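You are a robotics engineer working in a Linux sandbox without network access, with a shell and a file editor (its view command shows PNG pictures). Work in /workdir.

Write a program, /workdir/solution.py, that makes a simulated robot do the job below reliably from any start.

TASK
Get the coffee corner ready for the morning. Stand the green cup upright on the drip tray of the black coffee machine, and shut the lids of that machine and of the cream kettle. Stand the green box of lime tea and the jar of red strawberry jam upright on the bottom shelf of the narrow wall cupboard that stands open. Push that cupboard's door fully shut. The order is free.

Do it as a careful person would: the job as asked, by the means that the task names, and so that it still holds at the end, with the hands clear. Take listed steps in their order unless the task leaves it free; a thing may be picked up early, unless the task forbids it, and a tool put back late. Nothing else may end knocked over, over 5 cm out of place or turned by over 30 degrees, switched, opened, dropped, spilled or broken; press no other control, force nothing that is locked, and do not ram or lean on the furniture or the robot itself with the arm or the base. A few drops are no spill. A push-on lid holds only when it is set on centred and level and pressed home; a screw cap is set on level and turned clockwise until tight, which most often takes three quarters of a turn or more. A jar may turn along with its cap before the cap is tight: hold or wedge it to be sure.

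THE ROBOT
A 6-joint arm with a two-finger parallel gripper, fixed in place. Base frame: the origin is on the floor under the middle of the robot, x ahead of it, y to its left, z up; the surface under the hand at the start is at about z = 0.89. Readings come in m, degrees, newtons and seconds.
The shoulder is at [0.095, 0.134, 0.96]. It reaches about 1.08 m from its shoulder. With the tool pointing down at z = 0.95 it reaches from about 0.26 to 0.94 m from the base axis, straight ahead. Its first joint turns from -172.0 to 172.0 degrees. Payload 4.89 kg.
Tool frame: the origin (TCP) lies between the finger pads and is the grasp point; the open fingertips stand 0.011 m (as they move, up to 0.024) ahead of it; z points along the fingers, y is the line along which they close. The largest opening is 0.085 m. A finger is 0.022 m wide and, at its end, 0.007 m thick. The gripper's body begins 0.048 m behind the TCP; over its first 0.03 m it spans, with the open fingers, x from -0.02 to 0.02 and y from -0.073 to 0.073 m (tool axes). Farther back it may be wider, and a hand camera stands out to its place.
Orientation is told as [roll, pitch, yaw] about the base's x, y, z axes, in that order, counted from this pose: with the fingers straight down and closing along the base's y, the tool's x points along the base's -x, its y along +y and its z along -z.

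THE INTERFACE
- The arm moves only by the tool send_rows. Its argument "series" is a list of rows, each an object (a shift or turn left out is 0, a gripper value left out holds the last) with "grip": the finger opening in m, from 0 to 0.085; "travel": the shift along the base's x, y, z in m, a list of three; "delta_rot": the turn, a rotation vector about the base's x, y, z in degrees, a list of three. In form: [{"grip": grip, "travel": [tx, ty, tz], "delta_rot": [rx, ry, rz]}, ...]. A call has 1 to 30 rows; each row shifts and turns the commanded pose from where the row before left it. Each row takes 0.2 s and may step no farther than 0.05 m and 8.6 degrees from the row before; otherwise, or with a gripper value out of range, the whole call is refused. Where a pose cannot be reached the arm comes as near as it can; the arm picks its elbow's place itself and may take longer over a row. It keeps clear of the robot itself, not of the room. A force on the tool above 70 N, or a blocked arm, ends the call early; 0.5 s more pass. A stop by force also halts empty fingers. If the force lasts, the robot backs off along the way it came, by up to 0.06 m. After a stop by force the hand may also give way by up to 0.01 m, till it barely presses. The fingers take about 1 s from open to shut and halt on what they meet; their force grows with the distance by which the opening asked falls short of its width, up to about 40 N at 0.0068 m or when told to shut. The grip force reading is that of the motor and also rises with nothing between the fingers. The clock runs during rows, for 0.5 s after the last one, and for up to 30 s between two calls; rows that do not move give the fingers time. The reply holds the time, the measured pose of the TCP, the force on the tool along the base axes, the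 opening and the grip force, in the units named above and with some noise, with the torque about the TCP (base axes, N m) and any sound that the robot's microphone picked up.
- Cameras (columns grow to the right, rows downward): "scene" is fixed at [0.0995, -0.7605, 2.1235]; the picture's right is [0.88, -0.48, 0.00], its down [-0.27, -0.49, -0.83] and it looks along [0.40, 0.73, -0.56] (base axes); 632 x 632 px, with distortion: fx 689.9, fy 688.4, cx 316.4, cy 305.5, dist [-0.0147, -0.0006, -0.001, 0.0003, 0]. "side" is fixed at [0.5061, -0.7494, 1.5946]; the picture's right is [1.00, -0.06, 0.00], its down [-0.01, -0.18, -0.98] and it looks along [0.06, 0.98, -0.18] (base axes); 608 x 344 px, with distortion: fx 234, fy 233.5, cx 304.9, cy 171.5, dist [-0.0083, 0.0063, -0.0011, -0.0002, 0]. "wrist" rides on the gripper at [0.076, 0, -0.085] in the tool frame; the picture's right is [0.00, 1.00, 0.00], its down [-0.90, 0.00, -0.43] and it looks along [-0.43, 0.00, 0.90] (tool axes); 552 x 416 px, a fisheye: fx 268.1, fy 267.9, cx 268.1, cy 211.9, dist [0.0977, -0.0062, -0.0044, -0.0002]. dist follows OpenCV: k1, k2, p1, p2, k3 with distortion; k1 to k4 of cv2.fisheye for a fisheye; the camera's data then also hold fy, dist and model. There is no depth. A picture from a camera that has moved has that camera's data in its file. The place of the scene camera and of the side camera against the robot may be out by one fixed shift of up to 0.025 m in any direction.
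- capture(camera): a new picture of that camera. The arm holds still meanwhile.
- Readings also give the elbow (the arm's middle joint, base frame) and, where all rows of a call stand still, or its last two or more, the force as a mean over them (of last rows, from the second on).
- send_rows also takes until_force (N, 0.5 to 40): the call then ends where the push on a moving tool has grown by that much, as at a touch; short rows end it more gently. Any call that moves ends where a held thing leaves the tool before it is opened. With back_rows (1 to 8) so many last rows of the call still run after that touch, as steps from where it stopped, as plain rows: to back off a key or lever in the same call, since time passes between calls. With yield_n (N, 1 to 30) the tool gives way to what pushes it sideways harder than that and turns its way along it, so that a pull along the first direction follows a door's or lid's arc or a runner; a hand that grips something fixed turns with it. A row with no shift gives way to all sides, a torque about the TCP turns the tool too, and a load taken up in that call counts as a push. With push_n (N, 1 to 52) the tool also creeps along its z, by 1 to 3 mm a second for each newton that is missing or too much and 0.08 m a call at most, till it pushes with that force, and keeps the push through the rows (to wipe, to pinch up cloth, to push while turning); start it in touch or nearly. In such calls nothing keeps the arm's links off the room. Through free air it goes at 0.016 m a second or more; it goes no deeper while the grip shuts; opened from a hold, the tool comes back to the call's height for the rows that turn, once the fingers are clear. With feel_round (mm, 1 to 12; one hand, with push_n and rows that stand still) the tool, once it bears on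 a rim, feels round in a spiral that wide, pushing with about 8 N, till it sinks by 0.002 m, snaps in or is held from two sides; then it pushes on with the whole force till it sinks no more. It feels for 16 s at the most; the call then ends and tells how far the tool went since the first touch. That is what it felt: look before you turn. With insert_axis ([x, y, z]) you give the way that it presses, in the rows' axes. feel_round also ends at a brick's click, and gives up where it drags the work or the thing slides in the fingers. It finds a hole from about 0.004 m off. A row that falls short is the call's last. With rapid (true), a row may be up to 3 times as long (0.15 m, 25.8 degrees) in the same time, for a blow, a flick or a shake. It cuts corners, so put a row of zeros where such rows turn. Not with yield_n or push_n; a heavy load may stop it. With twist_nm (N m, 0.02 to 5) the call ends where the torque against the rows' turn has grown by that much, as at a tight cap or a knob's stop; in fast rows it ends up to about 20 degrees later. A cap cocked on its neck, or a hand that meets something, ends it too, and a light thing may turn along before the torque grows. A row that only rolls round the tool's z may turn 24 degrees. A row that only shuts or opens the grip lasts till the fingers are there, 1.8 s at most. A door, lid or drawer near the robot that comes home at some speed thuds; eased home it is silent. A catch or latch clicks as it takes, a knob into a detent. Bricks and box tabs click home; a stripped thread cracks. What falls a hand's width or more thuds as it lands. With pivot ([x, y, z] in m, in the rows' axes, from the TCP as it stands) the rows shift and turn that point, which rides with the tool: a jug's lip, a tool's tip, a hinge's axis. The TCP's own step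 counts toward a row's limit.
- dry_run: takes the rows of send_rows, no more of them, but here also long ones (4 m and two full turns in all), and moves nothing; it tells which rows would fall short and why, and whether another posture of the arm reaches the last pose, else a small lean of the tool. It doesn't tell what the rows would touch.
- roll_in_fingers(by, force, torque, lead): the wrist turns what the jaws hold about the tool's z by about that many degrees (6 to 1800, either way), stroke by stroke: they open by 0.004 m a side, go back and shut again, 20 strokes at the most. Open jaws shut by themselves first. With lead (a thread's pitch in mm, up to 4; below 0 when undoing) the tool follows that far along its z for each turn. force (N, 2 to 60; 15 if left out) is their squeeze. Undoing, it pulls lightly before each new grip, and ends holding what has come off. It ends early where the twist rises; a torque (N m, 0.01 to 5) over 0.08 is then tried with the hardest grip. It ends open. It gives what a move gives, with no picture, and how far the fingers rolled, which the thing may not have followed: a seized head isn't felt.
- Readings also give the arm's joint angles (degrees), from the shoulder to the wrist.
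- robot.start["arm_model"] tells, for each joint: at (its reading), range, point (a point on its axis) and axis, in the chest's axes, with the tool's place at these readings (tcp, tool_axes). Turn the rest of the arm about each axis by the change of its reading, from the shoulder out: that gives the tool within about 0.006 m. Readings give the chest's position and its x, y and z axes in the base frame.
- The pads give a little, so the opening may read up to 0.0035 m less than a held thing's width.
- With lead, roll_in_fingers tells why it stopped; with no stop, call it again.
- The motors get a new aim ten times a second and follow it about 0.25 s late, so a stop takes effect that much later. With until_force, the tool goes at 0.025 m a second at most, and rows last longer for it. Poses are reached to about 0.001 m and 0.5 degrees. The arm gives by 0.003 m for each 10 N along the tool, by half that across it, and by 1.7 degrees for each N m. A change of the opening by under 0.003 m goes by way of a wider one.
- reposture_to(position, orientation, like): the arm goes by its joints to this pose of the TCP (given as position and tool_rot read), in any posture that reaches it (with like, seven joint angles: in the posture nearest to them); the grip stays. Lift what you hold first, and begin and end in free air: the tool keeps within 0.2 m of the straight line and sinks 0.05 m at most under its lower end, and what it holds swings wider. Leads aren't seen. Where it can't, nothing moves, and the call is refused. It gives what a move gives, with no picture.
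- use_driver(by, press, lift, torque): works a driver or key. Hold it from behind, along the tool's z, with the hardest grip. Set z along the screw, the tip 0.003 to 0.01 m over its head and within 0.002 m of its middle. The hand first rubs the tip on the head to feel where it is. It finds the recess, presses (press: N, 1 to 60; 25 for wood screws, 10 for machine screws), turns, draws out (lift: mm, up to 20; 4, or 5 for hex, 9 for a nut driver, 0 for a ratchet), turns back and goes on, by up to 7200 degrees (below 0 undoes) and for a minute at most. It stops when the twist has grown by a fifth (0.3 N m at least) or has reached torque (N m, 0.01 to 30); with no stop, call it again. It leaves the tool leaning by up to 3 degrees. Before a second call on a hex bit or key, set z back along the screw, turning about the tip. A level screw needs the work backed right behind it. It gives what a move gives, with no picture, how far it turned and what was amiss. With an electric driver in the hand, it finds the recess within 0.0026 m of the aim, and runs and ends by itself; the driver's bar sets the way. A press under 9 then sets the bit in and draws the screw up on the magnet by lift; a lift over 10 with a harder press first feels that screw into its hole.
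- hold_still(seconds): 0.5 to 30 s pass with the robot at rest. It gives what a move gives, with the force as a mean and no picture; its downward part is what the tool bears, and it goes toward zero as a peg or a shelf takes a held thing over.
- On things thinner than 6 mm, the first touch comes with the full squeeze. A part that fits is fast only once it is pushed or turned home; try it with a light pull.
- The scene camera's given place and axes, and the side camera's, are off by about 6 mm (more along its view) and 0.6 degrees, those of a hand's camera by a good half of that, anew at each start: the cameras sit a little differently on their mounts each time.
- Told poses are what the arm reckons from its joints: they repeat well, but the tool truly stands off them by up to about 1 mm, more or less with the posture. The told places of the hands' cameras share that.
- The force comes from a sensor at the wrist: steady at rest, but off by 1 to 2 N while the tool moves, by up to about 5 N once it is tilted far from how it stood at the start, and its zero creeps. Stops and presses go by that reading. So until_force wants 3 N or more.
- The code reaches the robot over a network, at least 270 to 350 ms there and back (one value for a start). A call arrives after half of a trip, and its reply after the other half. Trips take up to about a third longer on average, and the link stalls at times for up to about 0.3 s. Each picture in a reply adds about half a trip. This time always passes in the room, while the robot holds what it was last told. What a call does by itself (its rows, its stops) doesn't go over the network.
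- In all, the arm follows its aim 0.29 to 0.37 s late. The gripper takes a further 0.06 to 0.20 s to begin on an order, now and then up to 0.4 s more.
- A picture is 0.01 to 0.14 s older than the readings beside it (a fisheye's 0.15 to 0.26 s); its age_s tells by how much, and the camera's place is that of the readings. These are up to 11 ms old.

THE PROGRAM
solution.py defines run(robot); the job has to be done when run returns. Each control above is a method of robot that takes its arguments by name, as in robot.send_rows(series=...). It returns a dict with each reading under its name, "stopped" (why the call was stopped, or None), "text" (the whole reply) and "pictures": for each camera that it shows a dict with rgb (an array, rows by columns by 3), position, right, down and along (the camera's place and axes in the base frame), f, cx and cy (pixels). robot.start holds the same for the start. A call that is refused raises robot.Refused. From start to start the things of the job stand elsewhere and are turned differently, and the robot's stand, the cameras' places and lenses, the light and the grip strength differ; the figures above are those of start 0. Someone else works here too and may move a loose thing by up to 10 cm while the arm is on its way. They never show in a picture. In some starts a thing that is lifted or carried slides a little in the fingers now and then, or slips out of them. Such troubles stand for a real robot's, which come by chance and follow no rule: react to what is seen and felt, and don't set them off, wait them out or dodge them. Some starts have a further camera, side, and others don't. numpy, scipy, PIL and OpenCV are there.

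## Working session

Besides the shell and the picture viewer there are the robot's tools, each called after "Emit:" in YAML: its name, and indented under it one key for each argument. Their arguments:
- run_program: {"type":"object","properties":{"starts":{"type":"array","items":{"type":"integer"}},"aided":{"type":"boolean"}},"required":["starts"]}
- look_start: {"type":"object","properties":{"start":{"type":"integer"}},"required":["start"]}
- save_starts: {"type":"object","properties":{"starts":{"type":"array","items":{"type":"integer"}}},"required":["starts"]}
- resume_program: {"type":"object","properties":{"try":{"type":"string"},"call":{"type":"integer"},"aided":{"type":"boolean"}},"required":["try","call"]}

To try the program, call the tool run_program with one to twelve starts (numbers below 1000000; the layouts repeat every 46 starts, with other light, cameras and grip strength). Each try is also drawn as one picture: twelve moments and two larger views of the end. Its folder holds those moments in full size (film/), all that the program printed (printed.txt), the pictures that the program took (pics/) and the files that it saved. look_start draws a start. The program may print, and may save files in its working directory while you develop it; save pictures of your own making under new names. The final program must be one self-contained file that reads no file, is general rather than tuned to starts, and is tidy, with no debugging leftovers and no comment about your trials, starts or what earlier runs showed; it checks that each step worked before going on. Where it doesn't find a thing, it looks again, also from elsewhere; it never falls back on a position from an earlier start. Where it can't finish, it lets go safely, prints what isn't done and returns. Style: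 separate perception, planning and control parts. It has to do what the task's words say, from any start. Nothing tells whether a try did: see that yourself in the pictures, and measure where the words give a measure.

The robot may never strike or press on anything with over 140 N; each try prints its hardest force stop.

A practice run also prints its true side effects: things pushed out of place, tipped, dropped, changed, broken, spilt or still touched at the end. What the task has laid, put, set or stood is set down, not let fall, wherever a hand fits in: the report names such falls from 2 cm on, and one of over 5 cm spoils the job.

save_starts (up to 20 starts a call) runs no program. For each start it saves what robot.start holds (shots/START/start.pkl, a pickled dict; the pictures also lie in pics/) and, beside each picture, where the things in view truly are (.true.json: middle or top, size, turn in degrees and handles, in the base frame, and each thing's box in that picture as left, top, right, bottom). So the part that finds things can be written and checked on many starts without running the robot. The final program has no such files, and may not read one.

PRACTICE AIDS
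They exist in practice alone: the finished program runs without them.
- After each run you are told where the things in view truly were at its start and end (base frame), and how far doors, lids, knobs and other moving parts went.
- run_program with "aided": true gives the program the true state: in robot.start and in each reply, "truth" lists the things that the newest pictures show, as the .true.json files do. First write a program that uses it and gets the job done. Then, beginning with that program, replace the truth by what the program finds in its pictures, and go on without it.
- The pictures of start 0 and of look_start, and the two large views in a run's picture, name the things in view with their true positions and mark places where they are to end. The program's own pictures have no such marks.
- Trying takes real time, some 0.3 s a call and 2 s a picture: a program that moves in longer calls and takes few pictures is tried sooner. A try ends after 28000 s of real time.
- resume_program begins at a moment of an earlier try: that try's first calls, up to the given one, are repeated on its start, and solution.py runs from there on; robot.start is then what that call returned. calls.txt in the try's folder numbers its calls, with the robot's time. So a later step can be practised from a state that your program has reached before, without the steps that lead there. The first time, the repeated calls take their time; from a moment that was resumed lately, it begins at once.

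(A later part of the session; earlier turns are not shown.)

```bash
cd /workdir; cut -c1-190 runs/006_start4/calls.log | head -120; grep -h -o "the held thing[^\[]*\|force[a-z ]*\|touch[a-z ]*" runs/006_*/calls.log | sort | uniq -c | sort -rn | head; grep -h -o "\['.*" runs/006_*/calls.log | sed 's/[0-9.]\+/N/g' | sort | uniq -c | sort -rn | head -20
```

```text
  #1 3.1 view>go>travel>glide>_run>_send 11r uf=None p=[0.5015, 0.1567, 1.171] F=[0.5, -0.6, 0.1] o=0.0853 g=0.0  
view survey0 [-0.3043 -0.1546  1.1712] 80.0 80.0
  #2 capture wrist survey0
  #3 7.1 view>go>travel>glide>_run>_send 12r uf=None p=[0.5542, 0.0925, 1.2745] F=[2.1, -1.5, 1.6] o=0.0853 g=0.1  
view survey1 [-0.2212 -0.1624  1.2748] 85.0 35.0
  #4 capture wrist survey1
  #5 11.6 view>go>travel>glide>_run>_send 14r uf=None p=[0.4989, 0.2352, 1.2656] F=[2.4, -1.3, 2.3] o=0.0853 g=0.1  
  #6 14.2 view>go>travel>glide>_run>_send 8r uf=None p=[0.4681, 0.3262, 1.2856] F=[2.9, -1.3, 1.8] o=0.0853 g=0.1  
view survey2 [-0.4472 -0.0581  1.2853] 35.0 30.0
  #7 capture wrist survey2
  #8 18.5 view>go>travel>glide>_run>_send 12r uf=None p=[0.5326, 0.218, 1.2879] F=[3.4, -2.1, 2.7] o=0.0853 g=0.1  
  #9 22.4 view>go>travel>glide>_run>_send 15r uf=None p=[0.4507, 0.0266, 1.4081] F=[4.5, -2.7, 5.0] o=0.0853 g=0.0  
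view survey3 [-0.2485 -0.2827  1.4085] 65.0 -25.0
  #10 capture wrist survey3
PLAN jam jar [ 0.6225 -0.0626  0.955  30.     25.    ] [0.7871 0.2172 1.497 ] 16.999999999999993 0.022077547750371112
  #11 27.4 go>travel>glide>_run>_send 11r uf=None p=[0.5442, -0.1283, 1.2752] F=[4.5, -2.2, 4.5] o=0.0853 g=0.0  
  #12 30.8 go>travel>glide>_run>_send 12r uf=None p=[0.567, -0.1333, 1.2403] F=[3.8, -2.0, 3.5] o=0.0853 g=0.0  
  #13 34.1 go>travel>glide>_run>_send 12r uf=None p=[0.5634, -0.0966, 0.9873] F=[3.3, -2.5, 2.8] o=0.0853 g=0.0  
  #14 capture wrist pre jam jar
  #15 39.0 glide>_run>_send 10r uf=6 p=[0.6223, -0.0629, 0.9547] F=[2.6, -2.1, 2.5] o=0.0853 g=0.2  
  #16 41.4 grip>_send 2r uf=None p=[0.6223, -0.0624, 0.9547] F=[3.0, -1.4, 2.7] o=0.0705 g=23.6  
  #17 capture wrist gripped jam jar
  #18 44.0 glide>_run>_send 6r uf=None p=[0.6223, -0.063, 0.9845] F=[3.1, -1.9, -2.9] o=0.0705 g=23.4  
  #19 capture wrist lifted jam jar
  #20 48.5 go>travel>glide>_run>_send 13r uf=None p=[0.6002, -0.0344, 1.1693] F=[2.9, -1.9, -2.6] o=0.0705 g=23.4  
  #21 54.0 go>travel>glide>_run>_send 23r uf=None p=[0.6435, 0.173, 1.5814] F=[2.8, -2.1, -2.9] o=0.0705 g=23.6  
  #22 capture wrist held jam jar
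  #23 61.8 glide>_run>_send 16r uf=8 p=[0.7807, 0.2153, 1.5751] F=[3.2, -1.7, -2.7] o=0.0705 g=23.3  
  #24 capture wrist hover jam jar
  #25 65.1 glide>_run>_send 14r uf=3.5 p=[0.7811, 0.2158, 1.5625] F=[2.5, -2.4, -0.4] o=0.0705 g=23.5 stopped in row 10: the force on the tool changed by as much as was asked 
touch [0.0006 0.0004 0.0001]
  #26 66.9 grip>_send 2r uf=None p=[0.7811, 0.2158, 1.5624] F=[2.9, -1.6, 2.4] o=0.0853 g=0.1  
  #27 71.0 glide>_run>_send 16r uf=None p=[0.6417, 0.1734, 1.5819] F=[3.5, -1.9, 2.2] o=0.0853 g=0.1  
  #28 capture wrist placed jam jar
  #29 75.8 view>go>travel>glide>_run>_send 16r uf=None p=[0.5013, 0.1564, 1.1717] F=[0.1, 0.0, 0.2] o=0.0853 g=0.1  
view over [-0.3043 -0.1546  1.1712] 80.0 80.0
  #30 capture wrist over
PLAN cup [  0.3875   0.1671   0.946  110.      35.    ] [0.6294 0.2801 0.912 ] 58.99999999999999 0.018445652557449947
  #31 81.6 go>travel>glide>_run>_send 18r uf=None p=[0.4085, 0.1098, 0.9882] F=[0.2, -0.8, 1.6] o=0.0853 g=0.0  
  #32 capture wrist pre cup
  #33 86.5 glide>_run>_send 10r uf=6 p=[0.3878, 0.1669, 0.9467] F=[0.1, -1.0, 2.0] o=0.0848 g=0.1  
  #34 88.8 grip>_send 2r uf=None p=[0.3877, 0.1668, 0.9469] F=[0.0, -1.1, 1.3] o=0.0707 g=23.9  
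  #35 capture wrist gripped cup
  #36 91.5 glide>_run>_send 6r uf=None p=[0.3874, 0.1671, 0.9761] F=[-0.4, -1.1, -1.2] o=0.0707 g=23.8  
  #37 capture wrist lifted cup
  #38 96.0 go>travel>glide>_run>_send 15r uf=None p=[0.5687, 0.1813, 0.9876] F=[1.7, -1.9, -0.2] o=0.0707 g=23.4  
  #39 capture wrist held cup
  #40 102.4 glide>_run>_send 13r uf=8 p=[0.625, 0.2758, 0.9828] F=[1.4, -1.8, 0.0] o=0.0707 g=23.7  
  #41 capture wrist hover cup
  #42 105.9 glide>_run>_send 14r uf=3.5 p=[0.6253, 0.2756, 0.9691] F=[1.9, -1.5, 2.3] o=0.0707 g=23.6 stopped in row 10: the force on the tool changed by as much as was asked 
touch [-0.     -0.0002 -0.0005]
  #43 107.6 grip>_send 2r uf=None p=[0.6252, 0.2756, 0.9691] F=[1.9, -1.8, 1.8] o=0.0853 g=0.1  
  #44 111.2 glide>_run>_send 13r uf=None p=[0.5686, 0.1814, 0.9894] F=[2.1, -1.3, 1.9] o=0.0853 g=0.0  
  #45 capture wrist placed cup
  #46 115.3 view>go>travel>glide>_run>_send 13r uf=None p=[0.5013, 0.1569, 1.1709] F=[0.1, 0.0, 0.0] o=0.0853 g=0.0  
view over [-0.3043 -0.1546  1.1712] 80.0 80.0
  #47 capture wrist over
PLAN tea box [  0.673   0.034   0.986 301.     90.   ] [0.6422 0.0369 0.89  ] 270.0 0.02421940826906084
  #48 122.0 go>travel>glide>_run>_send 19r uf=None p=[0.6732, 0.0336, 1.0612] F=[-0.5, 0.7, 0.1] o=0.0853 g=0.1  
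  #49 capture wrist pre tea box
  #50 126.9 glide>_run>_send 10r uf=6 p=[0.6738, 0.0345, 0.9861] F=[-0.4, 0.4, 0.3] o=0.0853 g=0.0  
  #51 128.7 grip>_send 2r uf=None p=[0.6737, 0.0345, 0.9862] F=[-0.6, 0.2, 0.8] o=0.0595 g=4.7  
  #52 capture wrist gripped tea box
  #53 131.4 glide>_run>_send 6r uf=None p=[0.673, 0.0335, 1.0159] F=[-0.1, 0.4, -1.2] o=0.0595 g=4.2  
  #54 capture wrist lifted tea box
  #55 134.9 go>travel>glide>_run>_send 10r uf=None p=[0.6426, 0.0377, 1.0244] F=[0.1, -0.3, -0.5] o=0.0595 g=4.2  
  #56 capture wrist held tea box
  #57 137.9 glide>_run>_send 6r uf=8 p=[0.6411, 0.0365, 0.9991] F=[-0.3, 0.1, -0.2] o=0.0595 g=4.4  
  #58 capture wrist hover tea box
  #59 141.2 glide>_run>_send 14r uf=3.5 p=[0.6415, 0.0363, 0.9863] F=[-0.2, 0.5, 0.7] o=0.0595 g=4.7 stopped in row 10: the force on the tool changed by as much as was asked 
touch [-0.0001 -0.0003 -0.0001]
  #60 143.1 grip>_send 2r uf=None p=[0.6415, 0.0363, 0.9863] F=[0.0, 0.3, 0.5] o=0.0853 g=0.3  
  #61 146.1 glide>_run>_send 10r uf=None p=[0.641, 0.0366, 1.0612] F=[0.1, 0.3, -0.4] o=0.0853 g=0.0  
  #62 capture wrist placed tea box
  #63 152.3 view>go>travel>glide>_run>_send 23r uf=None p=[0.5006, 0.1574, 1.1712] F=[0.4, 0.1, -0.2] o=0.0853 g=0.0  
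view over [-0.3043 -0.1546  1.1712] 80.0 80.0
  #64 capture wrist over
PLAN tea box [ 0.641   0.0183  0.9733 90.     27.    ] [0.7023 0.3091 1.497 ] 44.99999999999999 0.024219408269060806
  #65 156.7 go>travel>glide>_run>_send 12r uf=None p=[0.5878, 0.034, 1.1047] F=[1.2, -0.6, 1.1] o=0.0853 g=0.0  
  #66 159.9 go>travel>glide>_run>_send 11r uf=None p=[0.641, -0.0486, 1.0075] F=[0.9, -1.1, 2.3] o=0.0853 g=0.1  
  #67 capture wrist pre tea box
  #68 164.8 glide>_run>_send 10r uf=6 p=[0.6409, 0.0184, 0.9726] F=[1.0, -1.2, 2.2] o=0.0853 g=0.1  
  #69 166.8 grip>_send 2r uf=None p=[0.6409, 0.0183, 0.9727] F=[1.0, -1.6, 2.6] o=0.0595 g=5.3  
     TRUTH lime tea box [0.641 0.039 0.95 ] moved [0.    0.003 0.   ] in hand [ 0.011  -0.0001  0.0287] was [ 0.0123 -0.0001  0.0259] tilt 0 foot 0.89
  #70 capture wrist gripped tea box
  #71 169.5 glide>_run>_send 6r uf=None p=[0.6411, 0.0187, 1.0041] F=[1.3, -1.1, 1.3] o=0.0595 g=5.1  
  #72 capture wrist lifted tea box
  #73 174.3 go>travel>glide>_run>_send 17r uf=None p=[0.6137, 0.1047, 1.3007] F=[1.6, -1.7, 1.7] o=0.0595 g=5.1  
  #74 178.7 go>travel>glide>_run>_send 17r uf=None p=[0.585, 0.1916, 1.5992] F=[2.7, -1.9, 1.8] o=0.0595 g=5.2  
  #75 capture wrist held tea box
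  #76 186.4 glide>_run>_send 16r uf=8 p=[0.6872, 0.2949, 1.593] F=[2.6, -1.6, 1.7] o=0.0595 g=4.3  
  #77 capture wrist hover tea box
  #78 189.8 glide>_run>_send 14r uf=3.5 p=[0.6875, 0.2949, 1.58] F=[2.6, -1.8, 2.6] o=0.0595 g=4.6 stopped in row 10: the force on the tool changed by as much as was asked 
touch [ 0.      0.0004 -0.0002]
  #79 191.7 grip>_send 2r uf=None p=[0.6875, 0.2949, 1.5801] F=[3.1, -2.1, 2.5] o=0.0853 g=0.0  
  #80 195.9 glide>_run>_send 16r uf=None p=[0.5836, 0.1921, 1.5998] F=[2.3, -1.4, 2.6] o=0.0853 g=0.1  
  #81 capture wrist placed tea box
FLAP coffee machine's lid 75.0
  #82 199.2 grip>_send 2r uf=None p=[0.5836, 0.1921, 1.5997] F=[2.5, -1.6, 2.7] o=0.0 g=19.5  
  #83 203.2 go>travel>glide>_run>_send 11r uf=None p=[0.6749, 0.1738, 1.3793] F=[2.2, -1.2, 2.6] o=0.0 g=19.4  
  #84 206.4 go>travel>glide>_run>_send 11r uf=None p=[0.8132, 0.2672, 1.3831] F=[2.9, -2.4, 3.9] o=0.0 g=19.1  
  #85 209.2 go>travel>glide>_run>_send 9r uf=None p=[0.7431, 0.3713, 1.3586] F=[3.2, -1.9, 2.7] o=0.0 g=19.5  
  #86 capture wrist flap0 coffee machine's lid
  #87 211.7 glide>_run>_send 5r uf=8 p=[0.7529, 0.3797, 1.3523] F=[2.9, -2.1, 3.1] o=0.0 g=19.2  
  #88 222.0 glide>_run>_send 22r uf=12 p=[0.6195, 0.2763, 1.2352] F=[2.4, -1.0, 1.8] o=0.0 g=19.8  ['heard: click']
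  #89 224.4 glide>_run>_send 16r uf=10 p=[0.6189, 0.2758, 1.2293] F=[1.8, -1.8, 2.7] o=0.0 g=19.3 stopped in row 8: the force on the tool changed by as much as was asked 
press -0.006306601717797954
  #90 226.4 glide>_run>_send 5r uf=None p=[0.6212, 0.2767, 1.2473] F=[1.8, -0.5, 1.4] o=0.0 g=19.3  
  #91 229.0 glide>_run>_send 8r uf=None p=[0.591, 0.2598, 1.2831] F=[2.6, -0.9, 1.4] o=0.0 g=19.3  
  #92 231.5 grip>_send 2r uf=None p=[0.591, 0.2598, 1.283] F=[2.5, -1.0, 1.5] o=0.0853 g=0.1  
  #93 capture wrist after coffee machine's lid
FLAP kettle's lid 75.0
  #94 234.1 grip>_send 2r uf=None p=[0.591, 0.2598, 1.283] F=[2.1, -0.3, 1.2] o=0.0505 g=0.1  
  #95 237.2 go>travel>glide>_run>_send 11r uf=None p=[0.7585, 0.1499, 1.2262] F=[1.9, -1.0, 1.5] o=0.0505 g=0.0  
  #96 capture wrist flap0 kettle's lid
  #97 240.7 glide>_run>_send 7r uf=8 p=[0.7821, 0.1659, 1.198] F=[1.4, -1.1, 1.8] o=0.0505 g=0.1  
  #98 246.8 glide>_run>_send 13r uf=12 p=[0.859, 0.2205, 1.1485] F=[1.5, -1.2, 1.2] o=0.0505 g=0.0  ['heard: click']
  #99 250.3 glide>_run>_send 16r uf=10 p=[0.859, 0.2204, 1.135] F=[1.5, -0.4, 3.8] o=0.0505 g=0.0 stopped in row 13: the force on the tool changed by as much as was asked 
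press -0.01392621048372078
  #100 252.4 glide>_run>_send 6r uf=None p=[0.8593, 0.2197, 1.16] F=[1.9, -0.8, 1.5] o=0.0505 g=0.1  
     39 force on the tool changed by as much as was asked 
     29 touch 
      2 the held thing left the tool 
      9 ['heard: click']
```

View /workdir/runs/006_start4/film.png

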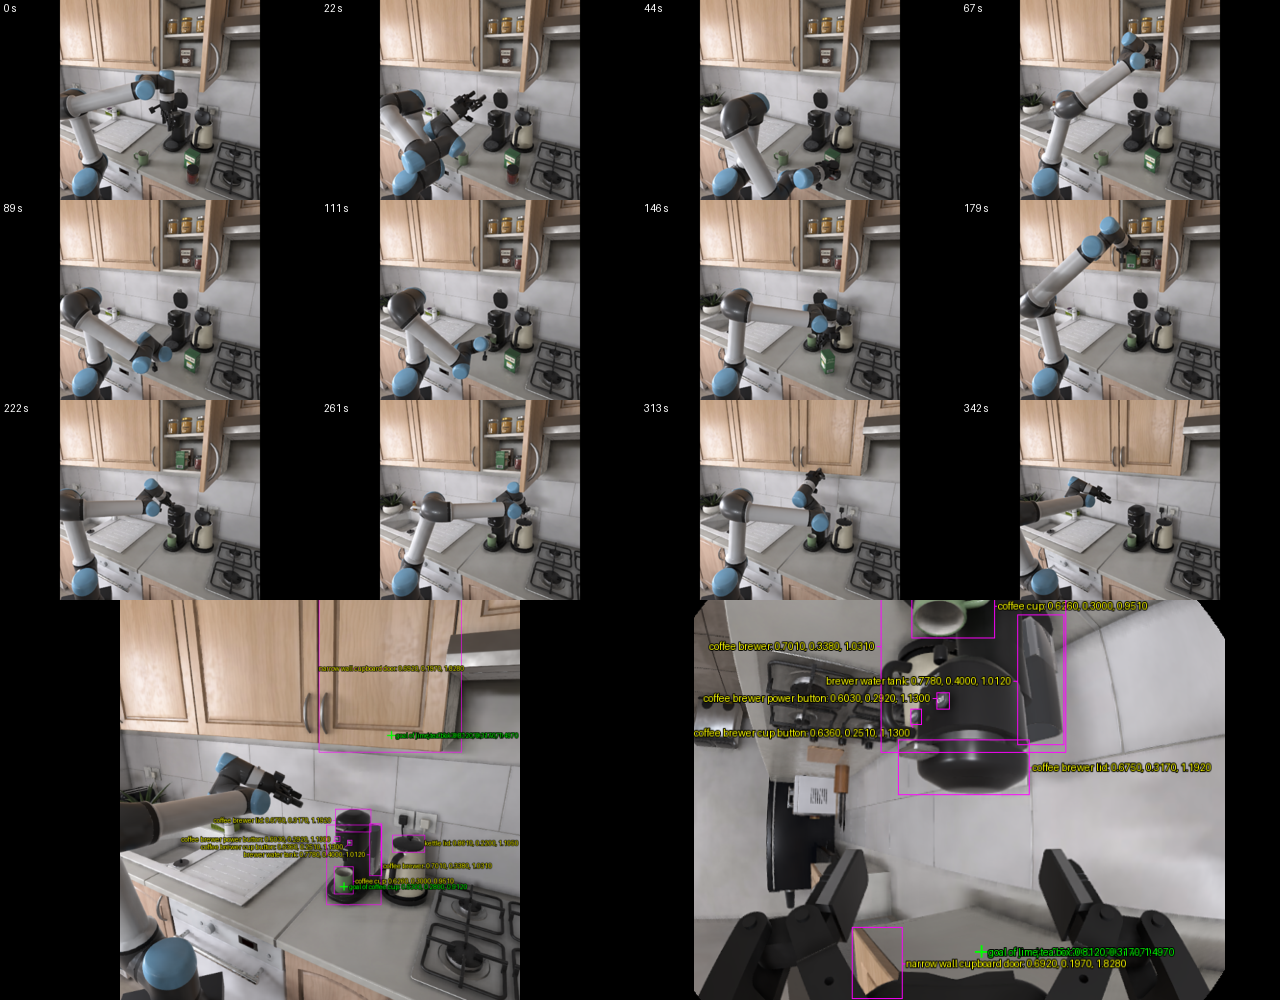

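```bash
cd /workdir; cut -c1-190 runs/006_start4/calls.log | tail -42; grep -h -B3 -A8 "held thing left" runs/006_*/calls.log | cut -c1-220; grep -h TRUTH runs/006_*/calls.log | cut -c1-170 | head -40
```

```text
  #100 252.4 glide>_run>_send 6r uf=None p=[0.8593, 0.2197, 1.16] F=[1.9, -0.8, 1.5] o=0.0505 g=0.1  
  #101 255.0 glide>_run>_send 8r uf=None p=[0.8333, 0.2019, 1.1981] F=[1.5, -1.1, 1.0] o=0.0505 g=0.0  
  #102 257.0 grip>_send 2r uf=None p=[0.8333, 0.202, 1.1981] F=[1.9, -1.0, 1.0] o=0.0853 g=0.1  
  #103 capture wrist after kettle's lid
FLAP cupboard door 90.0
  #104 260.6 grip>_send 2r uf=None p=[0.8333, 0.202, 1.1981] F=[1.5, -0.9, 1.5] o=0.0 g=19.3  
  #105 266.4 go>travel>glide>_run>_send 24r uf=None p=[0.621, -0.1518, 1.4245] F=[3.5, -1.4, 5.6] o=0.0 g=19.5  
  #106 capture wrist flap0 cupboard door
  #107 270.6 glide>_run>_send 8r uf=8 p=[0.6494, -0.172, 1.4736] F=[3.3, -1.2, 5.6] o=0.0 g=19.5  
  #108 278.6 glide>_run>_send 17r uf=12 p=[0.5724, -0.0306, 1.4734] F=[3.6, -2.0, 5.7] o=0.0 g=19.4  
  #109 286.4 glide>_run>_send 17r uf=12 p=[0.6043, 0.1246, 1.473] F=[4.0, -2.2, 6.3] o=0.0 g=19.5  
  #110 288.2 glide>_run>_send 4r uf=None p=[0.6001, 0.1143, 1.4737] F=[4.5, -1.6, 5.7] o=0.0 g=19.1  
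  #111 290.7 glide>_run>_send 8r uf=None p=[0.5714, 0.1117, 1.4325] F=[4.0, -1.8, 5.8] o=0.0 g=19.2  
  #112 293.3 grip>_send 2r uf=None p=[0.5715, 0.1117, 1.4325] F=[4.0, -1.7, 6.2] o=0.0853 g=0.0  
  #113 capture wrist after cupboard door
  #114 297.4 view>go>travel>glide>_run>_send 13r uf=None p=[0.4503, 0.0264, 1.4086] F=[5.0, -2.1, 5.3] o=0.0853 g=0.1  
view door [-0.2485 -0.2827  1.4085] 65.0 -25.0
  #115 capture wrist door
FLAP cupboard door 22.4
  #116 300.6 grip>_send 2r uf=None p=[0.4504, 0.0263, 1.4086] F=[4.5, -2.0, 5.3] o=0.0 g=19.0  
  #117 303.3 go>travel>glide>_run>_send 9r uf=None p=[0.5417, 0.0802, 1.4791] F=[4.0, -2.5, 5.2] o=0.0 g=19.3  
  #118 capture wrist flap0 cupboard door
  #119 307.2 glide>_run>_send 8r uf=8 p=[0.5782, 0.1077, 1.5019] F=[4.0, -2.8, 5.1] o=0.0 g=19.4  
  #120 312.8 glide>_run>_send 12r uf=12 p=[0.6328, 0.1976, 1.5001] F=[4.0, -2.6, 5.1] o=0.0 g=19.4  ['heard: click']
  #121 315.1 glide>_run>_send 16r uf=10 p=[0.6376, 0.202, 1.5009] F=[2.0, -4.7, 5.4] o=0.0 g=14.0 stopped in row 7: the force on the tool changed by as much as was asked 
press -0.006148823189172875
  #122 317.1 glide>_run>_send 5r uf=None p=[0.6253, 0.1898, 1.5009] F=[4.5, -2.3, 5.0] o=0.0 g=19.6  
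  #123 319.7 glide>_run>_send 8r uf=None p=[0.5935, 0.1576, 1.4806] F=[4.3, -2.2, 5.1] o=0.0 g=19.6  
  #124 322.2 grip>_send 2r uf=None p=[0.5936, 0.1576, 1.4794] F=[4.2, -2.0, 5.2] o=0.0853 g=0.1  
  #125 capture wrist after cupboard door
  #126 326.1 view>go>travel>glide>_run>_send 11r uf=None p=[0.4496, 0.0261, 1.4086] F=[4.6, -1.9, 5.5] o=0.0853 g=0.0  
view door [-0.2485 -0.2827  1.4085] 65.0 -25.0
  #127 capture wrist door
  #128 330.2 view>go>travel>glide>_run>_send 12r uf=None p=[0.5256, 0.118, 1.3101] F=[4.1, -2.2, 3.9] o=0.0853 g=0.1  
  #129 334.2 view>go>travel>glide>_run>_send 15r uf=None p=[0.5549, 0.0925, 1.2741] F=[2.1, -1.1, 2.2] o=0.0853 g=0.1  
view end1 [-0.2212 -0.1624  1.2748] 85.0 35.0
  #130 capture wrist end1
  #131 338.6 view>go>travel>glide>_run>_send 14r uf=None p=[0.4986, 0.236, 1.2658] F=[2.4, -0.7, 1.7] o=0.0853 g=0.0  
  #132 341.2 view>go>travel>glide>_run>_send 8r uf=None p=[0.4685, 0.3262, 1.2852] F=[2.8, -0.7, 2.3] o=0.0853 g=0.1  
view end2 [-0.4472 -0.0581  1.2853] 35.0 30.0
  #133 capture wrist end2
  #134 capture scene end
  #21 60.2 glide>_run>_send 6r uf=None p=[0.3567, 0.3522, 0.9849] F=[-0.1, 1.7, 0.2] o=0.0683 g=42.6  
     TRUTH jam jar [0.356 0.362 0.937] moved [0.    0.005 0.   ] in hand [ 0.0384 -0.0006  0.0303] was [ 0.0143 -0.001   0.0134] tilt 0 foot 0.89
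  #22 capture wrist lifted jam jar
  #23 64.0 go>travel>glide>_run>_send 20r uf=None p=[0.3441, 0.4117, 1.1583] F=[-1.0, 2.0, 0.6] o=0.0112 g=1.0 stopped in row 11: the held thing left the tool 
     TRUTH jam jar [0.367 0.401 0.937] moved [0.011 0.039 0.   ] in hand [ 0.2022 -0.0236  0.0903] was [ 0.0384 -0.0006  0.0303] tilt 0 foot 0.89
  #24 capture wrist lost jam jar
  #25 capture scene lost
  #26 67.7 lost>grip>_send 2r uf=None p=[0.3443, 0.4112, 1.1578] F=[0.5, 1.8, 0.9] o=0.0851 g=0.1  
  #27 70.7 lost>glide>_run>_send 10r uf=None p=[0.3467, 0.3587, 1.1853] F=[0.5, 2.5, -0.2] o=0.0851 g=0.1  
  #28 capture wrist lost2 jam jar
  #29 74.3 view>go>travel>glide>_run>_send 9r uf=None p=[0.3257, 0.4601, 1.1471] F=[0.7, 1.7, 0.5] o=0.0851 g=0.1  
  #30 77.3 view>go>travel>glide>_run>_send 10r uf=None p=[0.266, 0.4246, 1.1607] F=[-0.1, 0.5, 0.2] o=0.0851 g=0.0  
--
  #33 capture wrist gripped cup
  #34 86.7 glide>_run>_send 6r uf=None p=[0.4101, 0.193, 0.9757] F=[-0.1, 0.2, -3.2] o=0.0699 g=30.4  
  #35 capture wrist lifted cup
  #36 90.3 go>travel>glide>_run>_send 11r uf=None p=[0.5214, 0.1644, 0.9984] F=[-0.4, -0.7, -1.0] o=0.0 g=10.8 stopped in row 10: the held thing left the tool 
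     TRUTH coffee cup [0.487 0.172 0.929] moved [ 0.064 -0.041 -0.03 ] in hand [0.0633 0.0334 0.0306] was [ 0.0022 -0.013   0.0259] tilt 0 foot 0.89
  #37 capture wrist lost cup
  #38 capture scene lost
  #39 93.9 lost>grip>_send 2r uf=None p=[0.5213, 0.1644, 0.9985] F=[-0.8, -0.3, -1.1] o=0.0851 g=0.0  
  #40 96.7 lost>glide>_run>_send 9r uf=None p=[0.4961, 0.1222, 1.0322] F=[-0.7, 0.0, -0.9] o=0.0851 g=0.0  
  #41 capture wrist lost2 cup
  #42 101.0 view>go>travel>glide>_run>_send 13r uf=None p=[0.5722, 0.0856, 1.1718] F=[-0.1, 0.4, -0.1] o=0.0851 g=0.1  
view over [-0.3043 -0.1546  1.1712] 80.0 80.0
     TRUTH jam jar [0.539 0.046 0.938] moved [0.002 0.004 0.001] in hand [0.0409 0.0001 0.0256] was [ 0.0149 -0.0001  0.0113] tilt 0 foot 0.891
     TRUTH lime tea box [0.762 0.249 1.557] moved [-0.001  0.    -0.002] in hand [0.017  0.0003 0.0265] was [ 0.0148 -0.0002  0.0262] tilt 0 foot 1.497
     TRUTH jam jar [0.664 0.34  1.555] moved [ 0.115  0.088 -0.008] in hand [ 0.017  -0.0006  0.0127] was [0.0154 0.0006 0.0119] tilt 1 foot 1.507
     TRUTH coffee cup [0.353 0.383 0.929] moved [ 0.006  0.006 -0.03 ] in hand [ 0.0305 -0.0057  0.0385] was [ 0.0019 -0.0106  0.027 ] tilt 0 foot 0.89
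     TRUTH coffee cup [0.348 0.383 0.929] moved [-0.005  0.     0.   ] in hand [ 0.0301 -0.0108  0.0395] was [ 0.0305 -0.0057  0.0385] tilt 0 foot 0.89
     TRUTH lime tea box [0.692 0.071 0.95 ] moved [ 0.003 -0.001  0.   ] in hand [ 0.0109 -0.0008  0.0287] was [ 0.0123 -0.0007  0.0257] tilt 0 foot 0.89
     TRUTH coffee cup [0.426 0.257 0.929] moved [-0.005  0.005 -0.029] in hand [ 0.031  -0.0094  0.0387] was [ 0.0025 -0.0063  0.03  ] tilt 0 foot 0.89
     TRUTH coffee cup [0.429 0.257 0.929] moved [0.003 0.    0.   ] in hand [ 0.0305 -0.0065  0.0397] was [ 0.031  -0.0094  0.0387] tilt 0 foot 0.89
     TRUTH lime tea box [ 0.701 -0.108  0.95 ] moved [-0.007 -0.003  0.   ] in hand [ 0.0435 -0.0002  0.0315] was [ 0.0128 -0.0002  0.0268] tilt 0 foot 0.89
     TRUTH coffee cup [0.411 0.288 0.929] moved [-0.007  0.01  -0.03 ] in hand [ 0.0339 -0.0138  0.0333] was [ 0.0024 -0.0125  0.0261] tilt 0 foot 0.89
     TRUTH coffee cup [0.408 0.286 0.929] moved [-0.003 -0.002  0.   ] in hand [ 0.0339 -0.0174  0.0337] was [ 0.0339 -0.0138  0.0333] tilt 0 foot 0.89
     TRUTH lime tea box [ 0.506 -0.028  0.95 ] moved [0.001 0.003 0.   ] in hand [0.0119 0.0012 0.029 ] was [0.0131 0.0002 0.0261] tilt 0 foot 0.89
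     TRUTH jam jar [0.424 0.082 0.937] moved [-0.061 -0.079  0.   ] in hand [0.0633 0.0442 0.0126] was [-0.0069 -0.027   0.239 ] tilt 0 foot 0.89
     TRUTH coffee cup [0.348 0.246 0.929] moved [-0.001  0.007 -0.029] in hand [0.0309 0.0111 0.0373] was [0.003  0.0121 0.0266] tilt 0 foot 0.89
     TRUTH coffee cup [0.35  0.246 0.929] moved [0.002 0.    0.   ] in hand [0.031  0.0132 0.0375] was [0.0309 0.0111 0.0373] tilt 0 foot 0.89
     TRUTH coffee cup [0.261 0.282 0.929] moved [ 0.002  0.002 -0.03 ] in hand [ 0.0294 -0.0114  0.0399] was [ 0.0032 -0.0136  0.0254] tilt 0 foot 0.89
     TRUTH coffee cup [0.258 0.282 0.929] moved [-0.003  0.     0.   ] in hand [ 0.0291 -0.0144  0.0408] was [ 0.0294 -0.0114  0.0399] tilt 0 foot 0.89
     TRUTH jam jar [0.356 0.362 0.937] moved [0.    0.005 0.   ] in hand [ 0.0384 -0.0006  0.0303] was [ 0.0143 -0.001   0.0134] tilt 0 foot 0.89
     TRUTH jam jar [0.367 0.401 0.937] moved [0.011 0.039 0.   ] in hand [ 0.2022 -0.0236  0.0903] was [ 0.0384 -0.0006  0.0303] tilt 0 foot 0.89
     TRUTH jam jar [0.424 0.408 0.937] moved [0.057 0.007 0.   ] in hand [ 0.0146 -0.0572  0.0865] was [ 0.0999 -0.0903  0.2422] tilt 0 foot 0.89
     TRUTH lime tea box [0.473 0.482 0.95 ] moved [0.003 0.001 0.   ] in hand [ 0.0111 -0.0008  0.0287] was [0.0123 0.0007 0.0262] tilt 0 foot 0.89
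     TRUTH lime tea box [0.376 0.502 1.275] moved [-0.096  0.019  0.295] in hand [ 0.0145 -0.001   0.0295] was [ 0.0115 -0.0002  0.0288] tilt 2 foot 1.214
     TRUTH coffee cup [0.487 0.172 0.929] moved [ 0.064 -0.041 -0.03 ] in hand [0.0633 0.0334 0.0306] was [ 0.0022 -0.013   0.0259] tilt 0 foot 0.89
     TRUTH lime tea box [0.641 0.039 0.95 ] moved [0.    0.003 0.   ] in hand [ 0.011  -0.0001  0.0287] was [ 0.0123 -0.0001  0.0259] tilt 0 foot 0.89
     TRUTH coffee cup [0.051 0.497 0.929] moved [-0.005  0.008 -0.029] in hand [0.03   0.0199 0.0381] was [0.0022 0.0128 0.0265] tilt 0 foot 0.89
     TRUTH coffee cup [0.051 0.494 0.929] moved [ 0.    -0.003  0.   ] in hand [0.03   0.0171 0.0386] was [0.03   0.0199 0.0381] tilt 0 foot 0.89
     TRUTH jam jar [0.402 0.308 0.937] moved [ 0.     0.    -0.029] in hand [0.0382 0.     0.0291] was [ 0.0131 -0.0001  0.0146] tilt 0 foot 0.89
     TRUTH coffee cup [0.524 0.129 0.939] moved [ 0.003  0.    -0.028] in hand [ 0.0135 -0.0128  0.021 ] was [ 0.0154 -0.0119  0.0168] tilt 2 foot 0.898
     TRUTH coffee cup [0.528 0.135 0.929] moved [ 0.002  0.006 -0.029] in hand [ 0.03   -0.0102  0.0384] was [ 0.0029 -0.0122  0.0267] tilt 0 foot 0.89
     TRUTH coffee cup [0.526 0.134 0.929] moved [-0.002 -0.001  0.   ] in hand [ 0.0296 -0.0125  0.0394] was [ 0.03   -0.0102  0.0384] tilt 0 foot 0.89
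```

```bash
cd /workdir; for r in runs/006_*; do echo $r $(head -c 200 $r/printed.txt); done; grep -h -B8 -A2 "TRUTH coffee cup" runs/006_start10/calls.log runs/006_start7/calls.log | cut -c1-200; diff <(sed -n '/^def run/,/^import pickle/p' runs/006_start4/solution.py) <(sed -n '/^def run/,$p' dev/aided2.py) | head
```

```text
runs/006_start23 LOST jam jar MOVED jam jar
runs/006_start30 LOST cup
runs/006_start4
8c8
<     sc=Scene(K,K@Frame.level(-0.301,0.023,0,-6),K@Frame.level(-0.106,0.087,0,-10)@Frame((0,0.05,0)),{BREWER_LID:75,KETTLE_LID:75,DOOR:90})
---
>     sc=Scene(K,K@Frame.level(-0.301,0.023,0,-6),K@Frame.level(-0.106,0.087,0,-10)@Frame((0,0.059,0)),{BREWER_LID:75,KETTLE_LID:75,DOOR:90})
```

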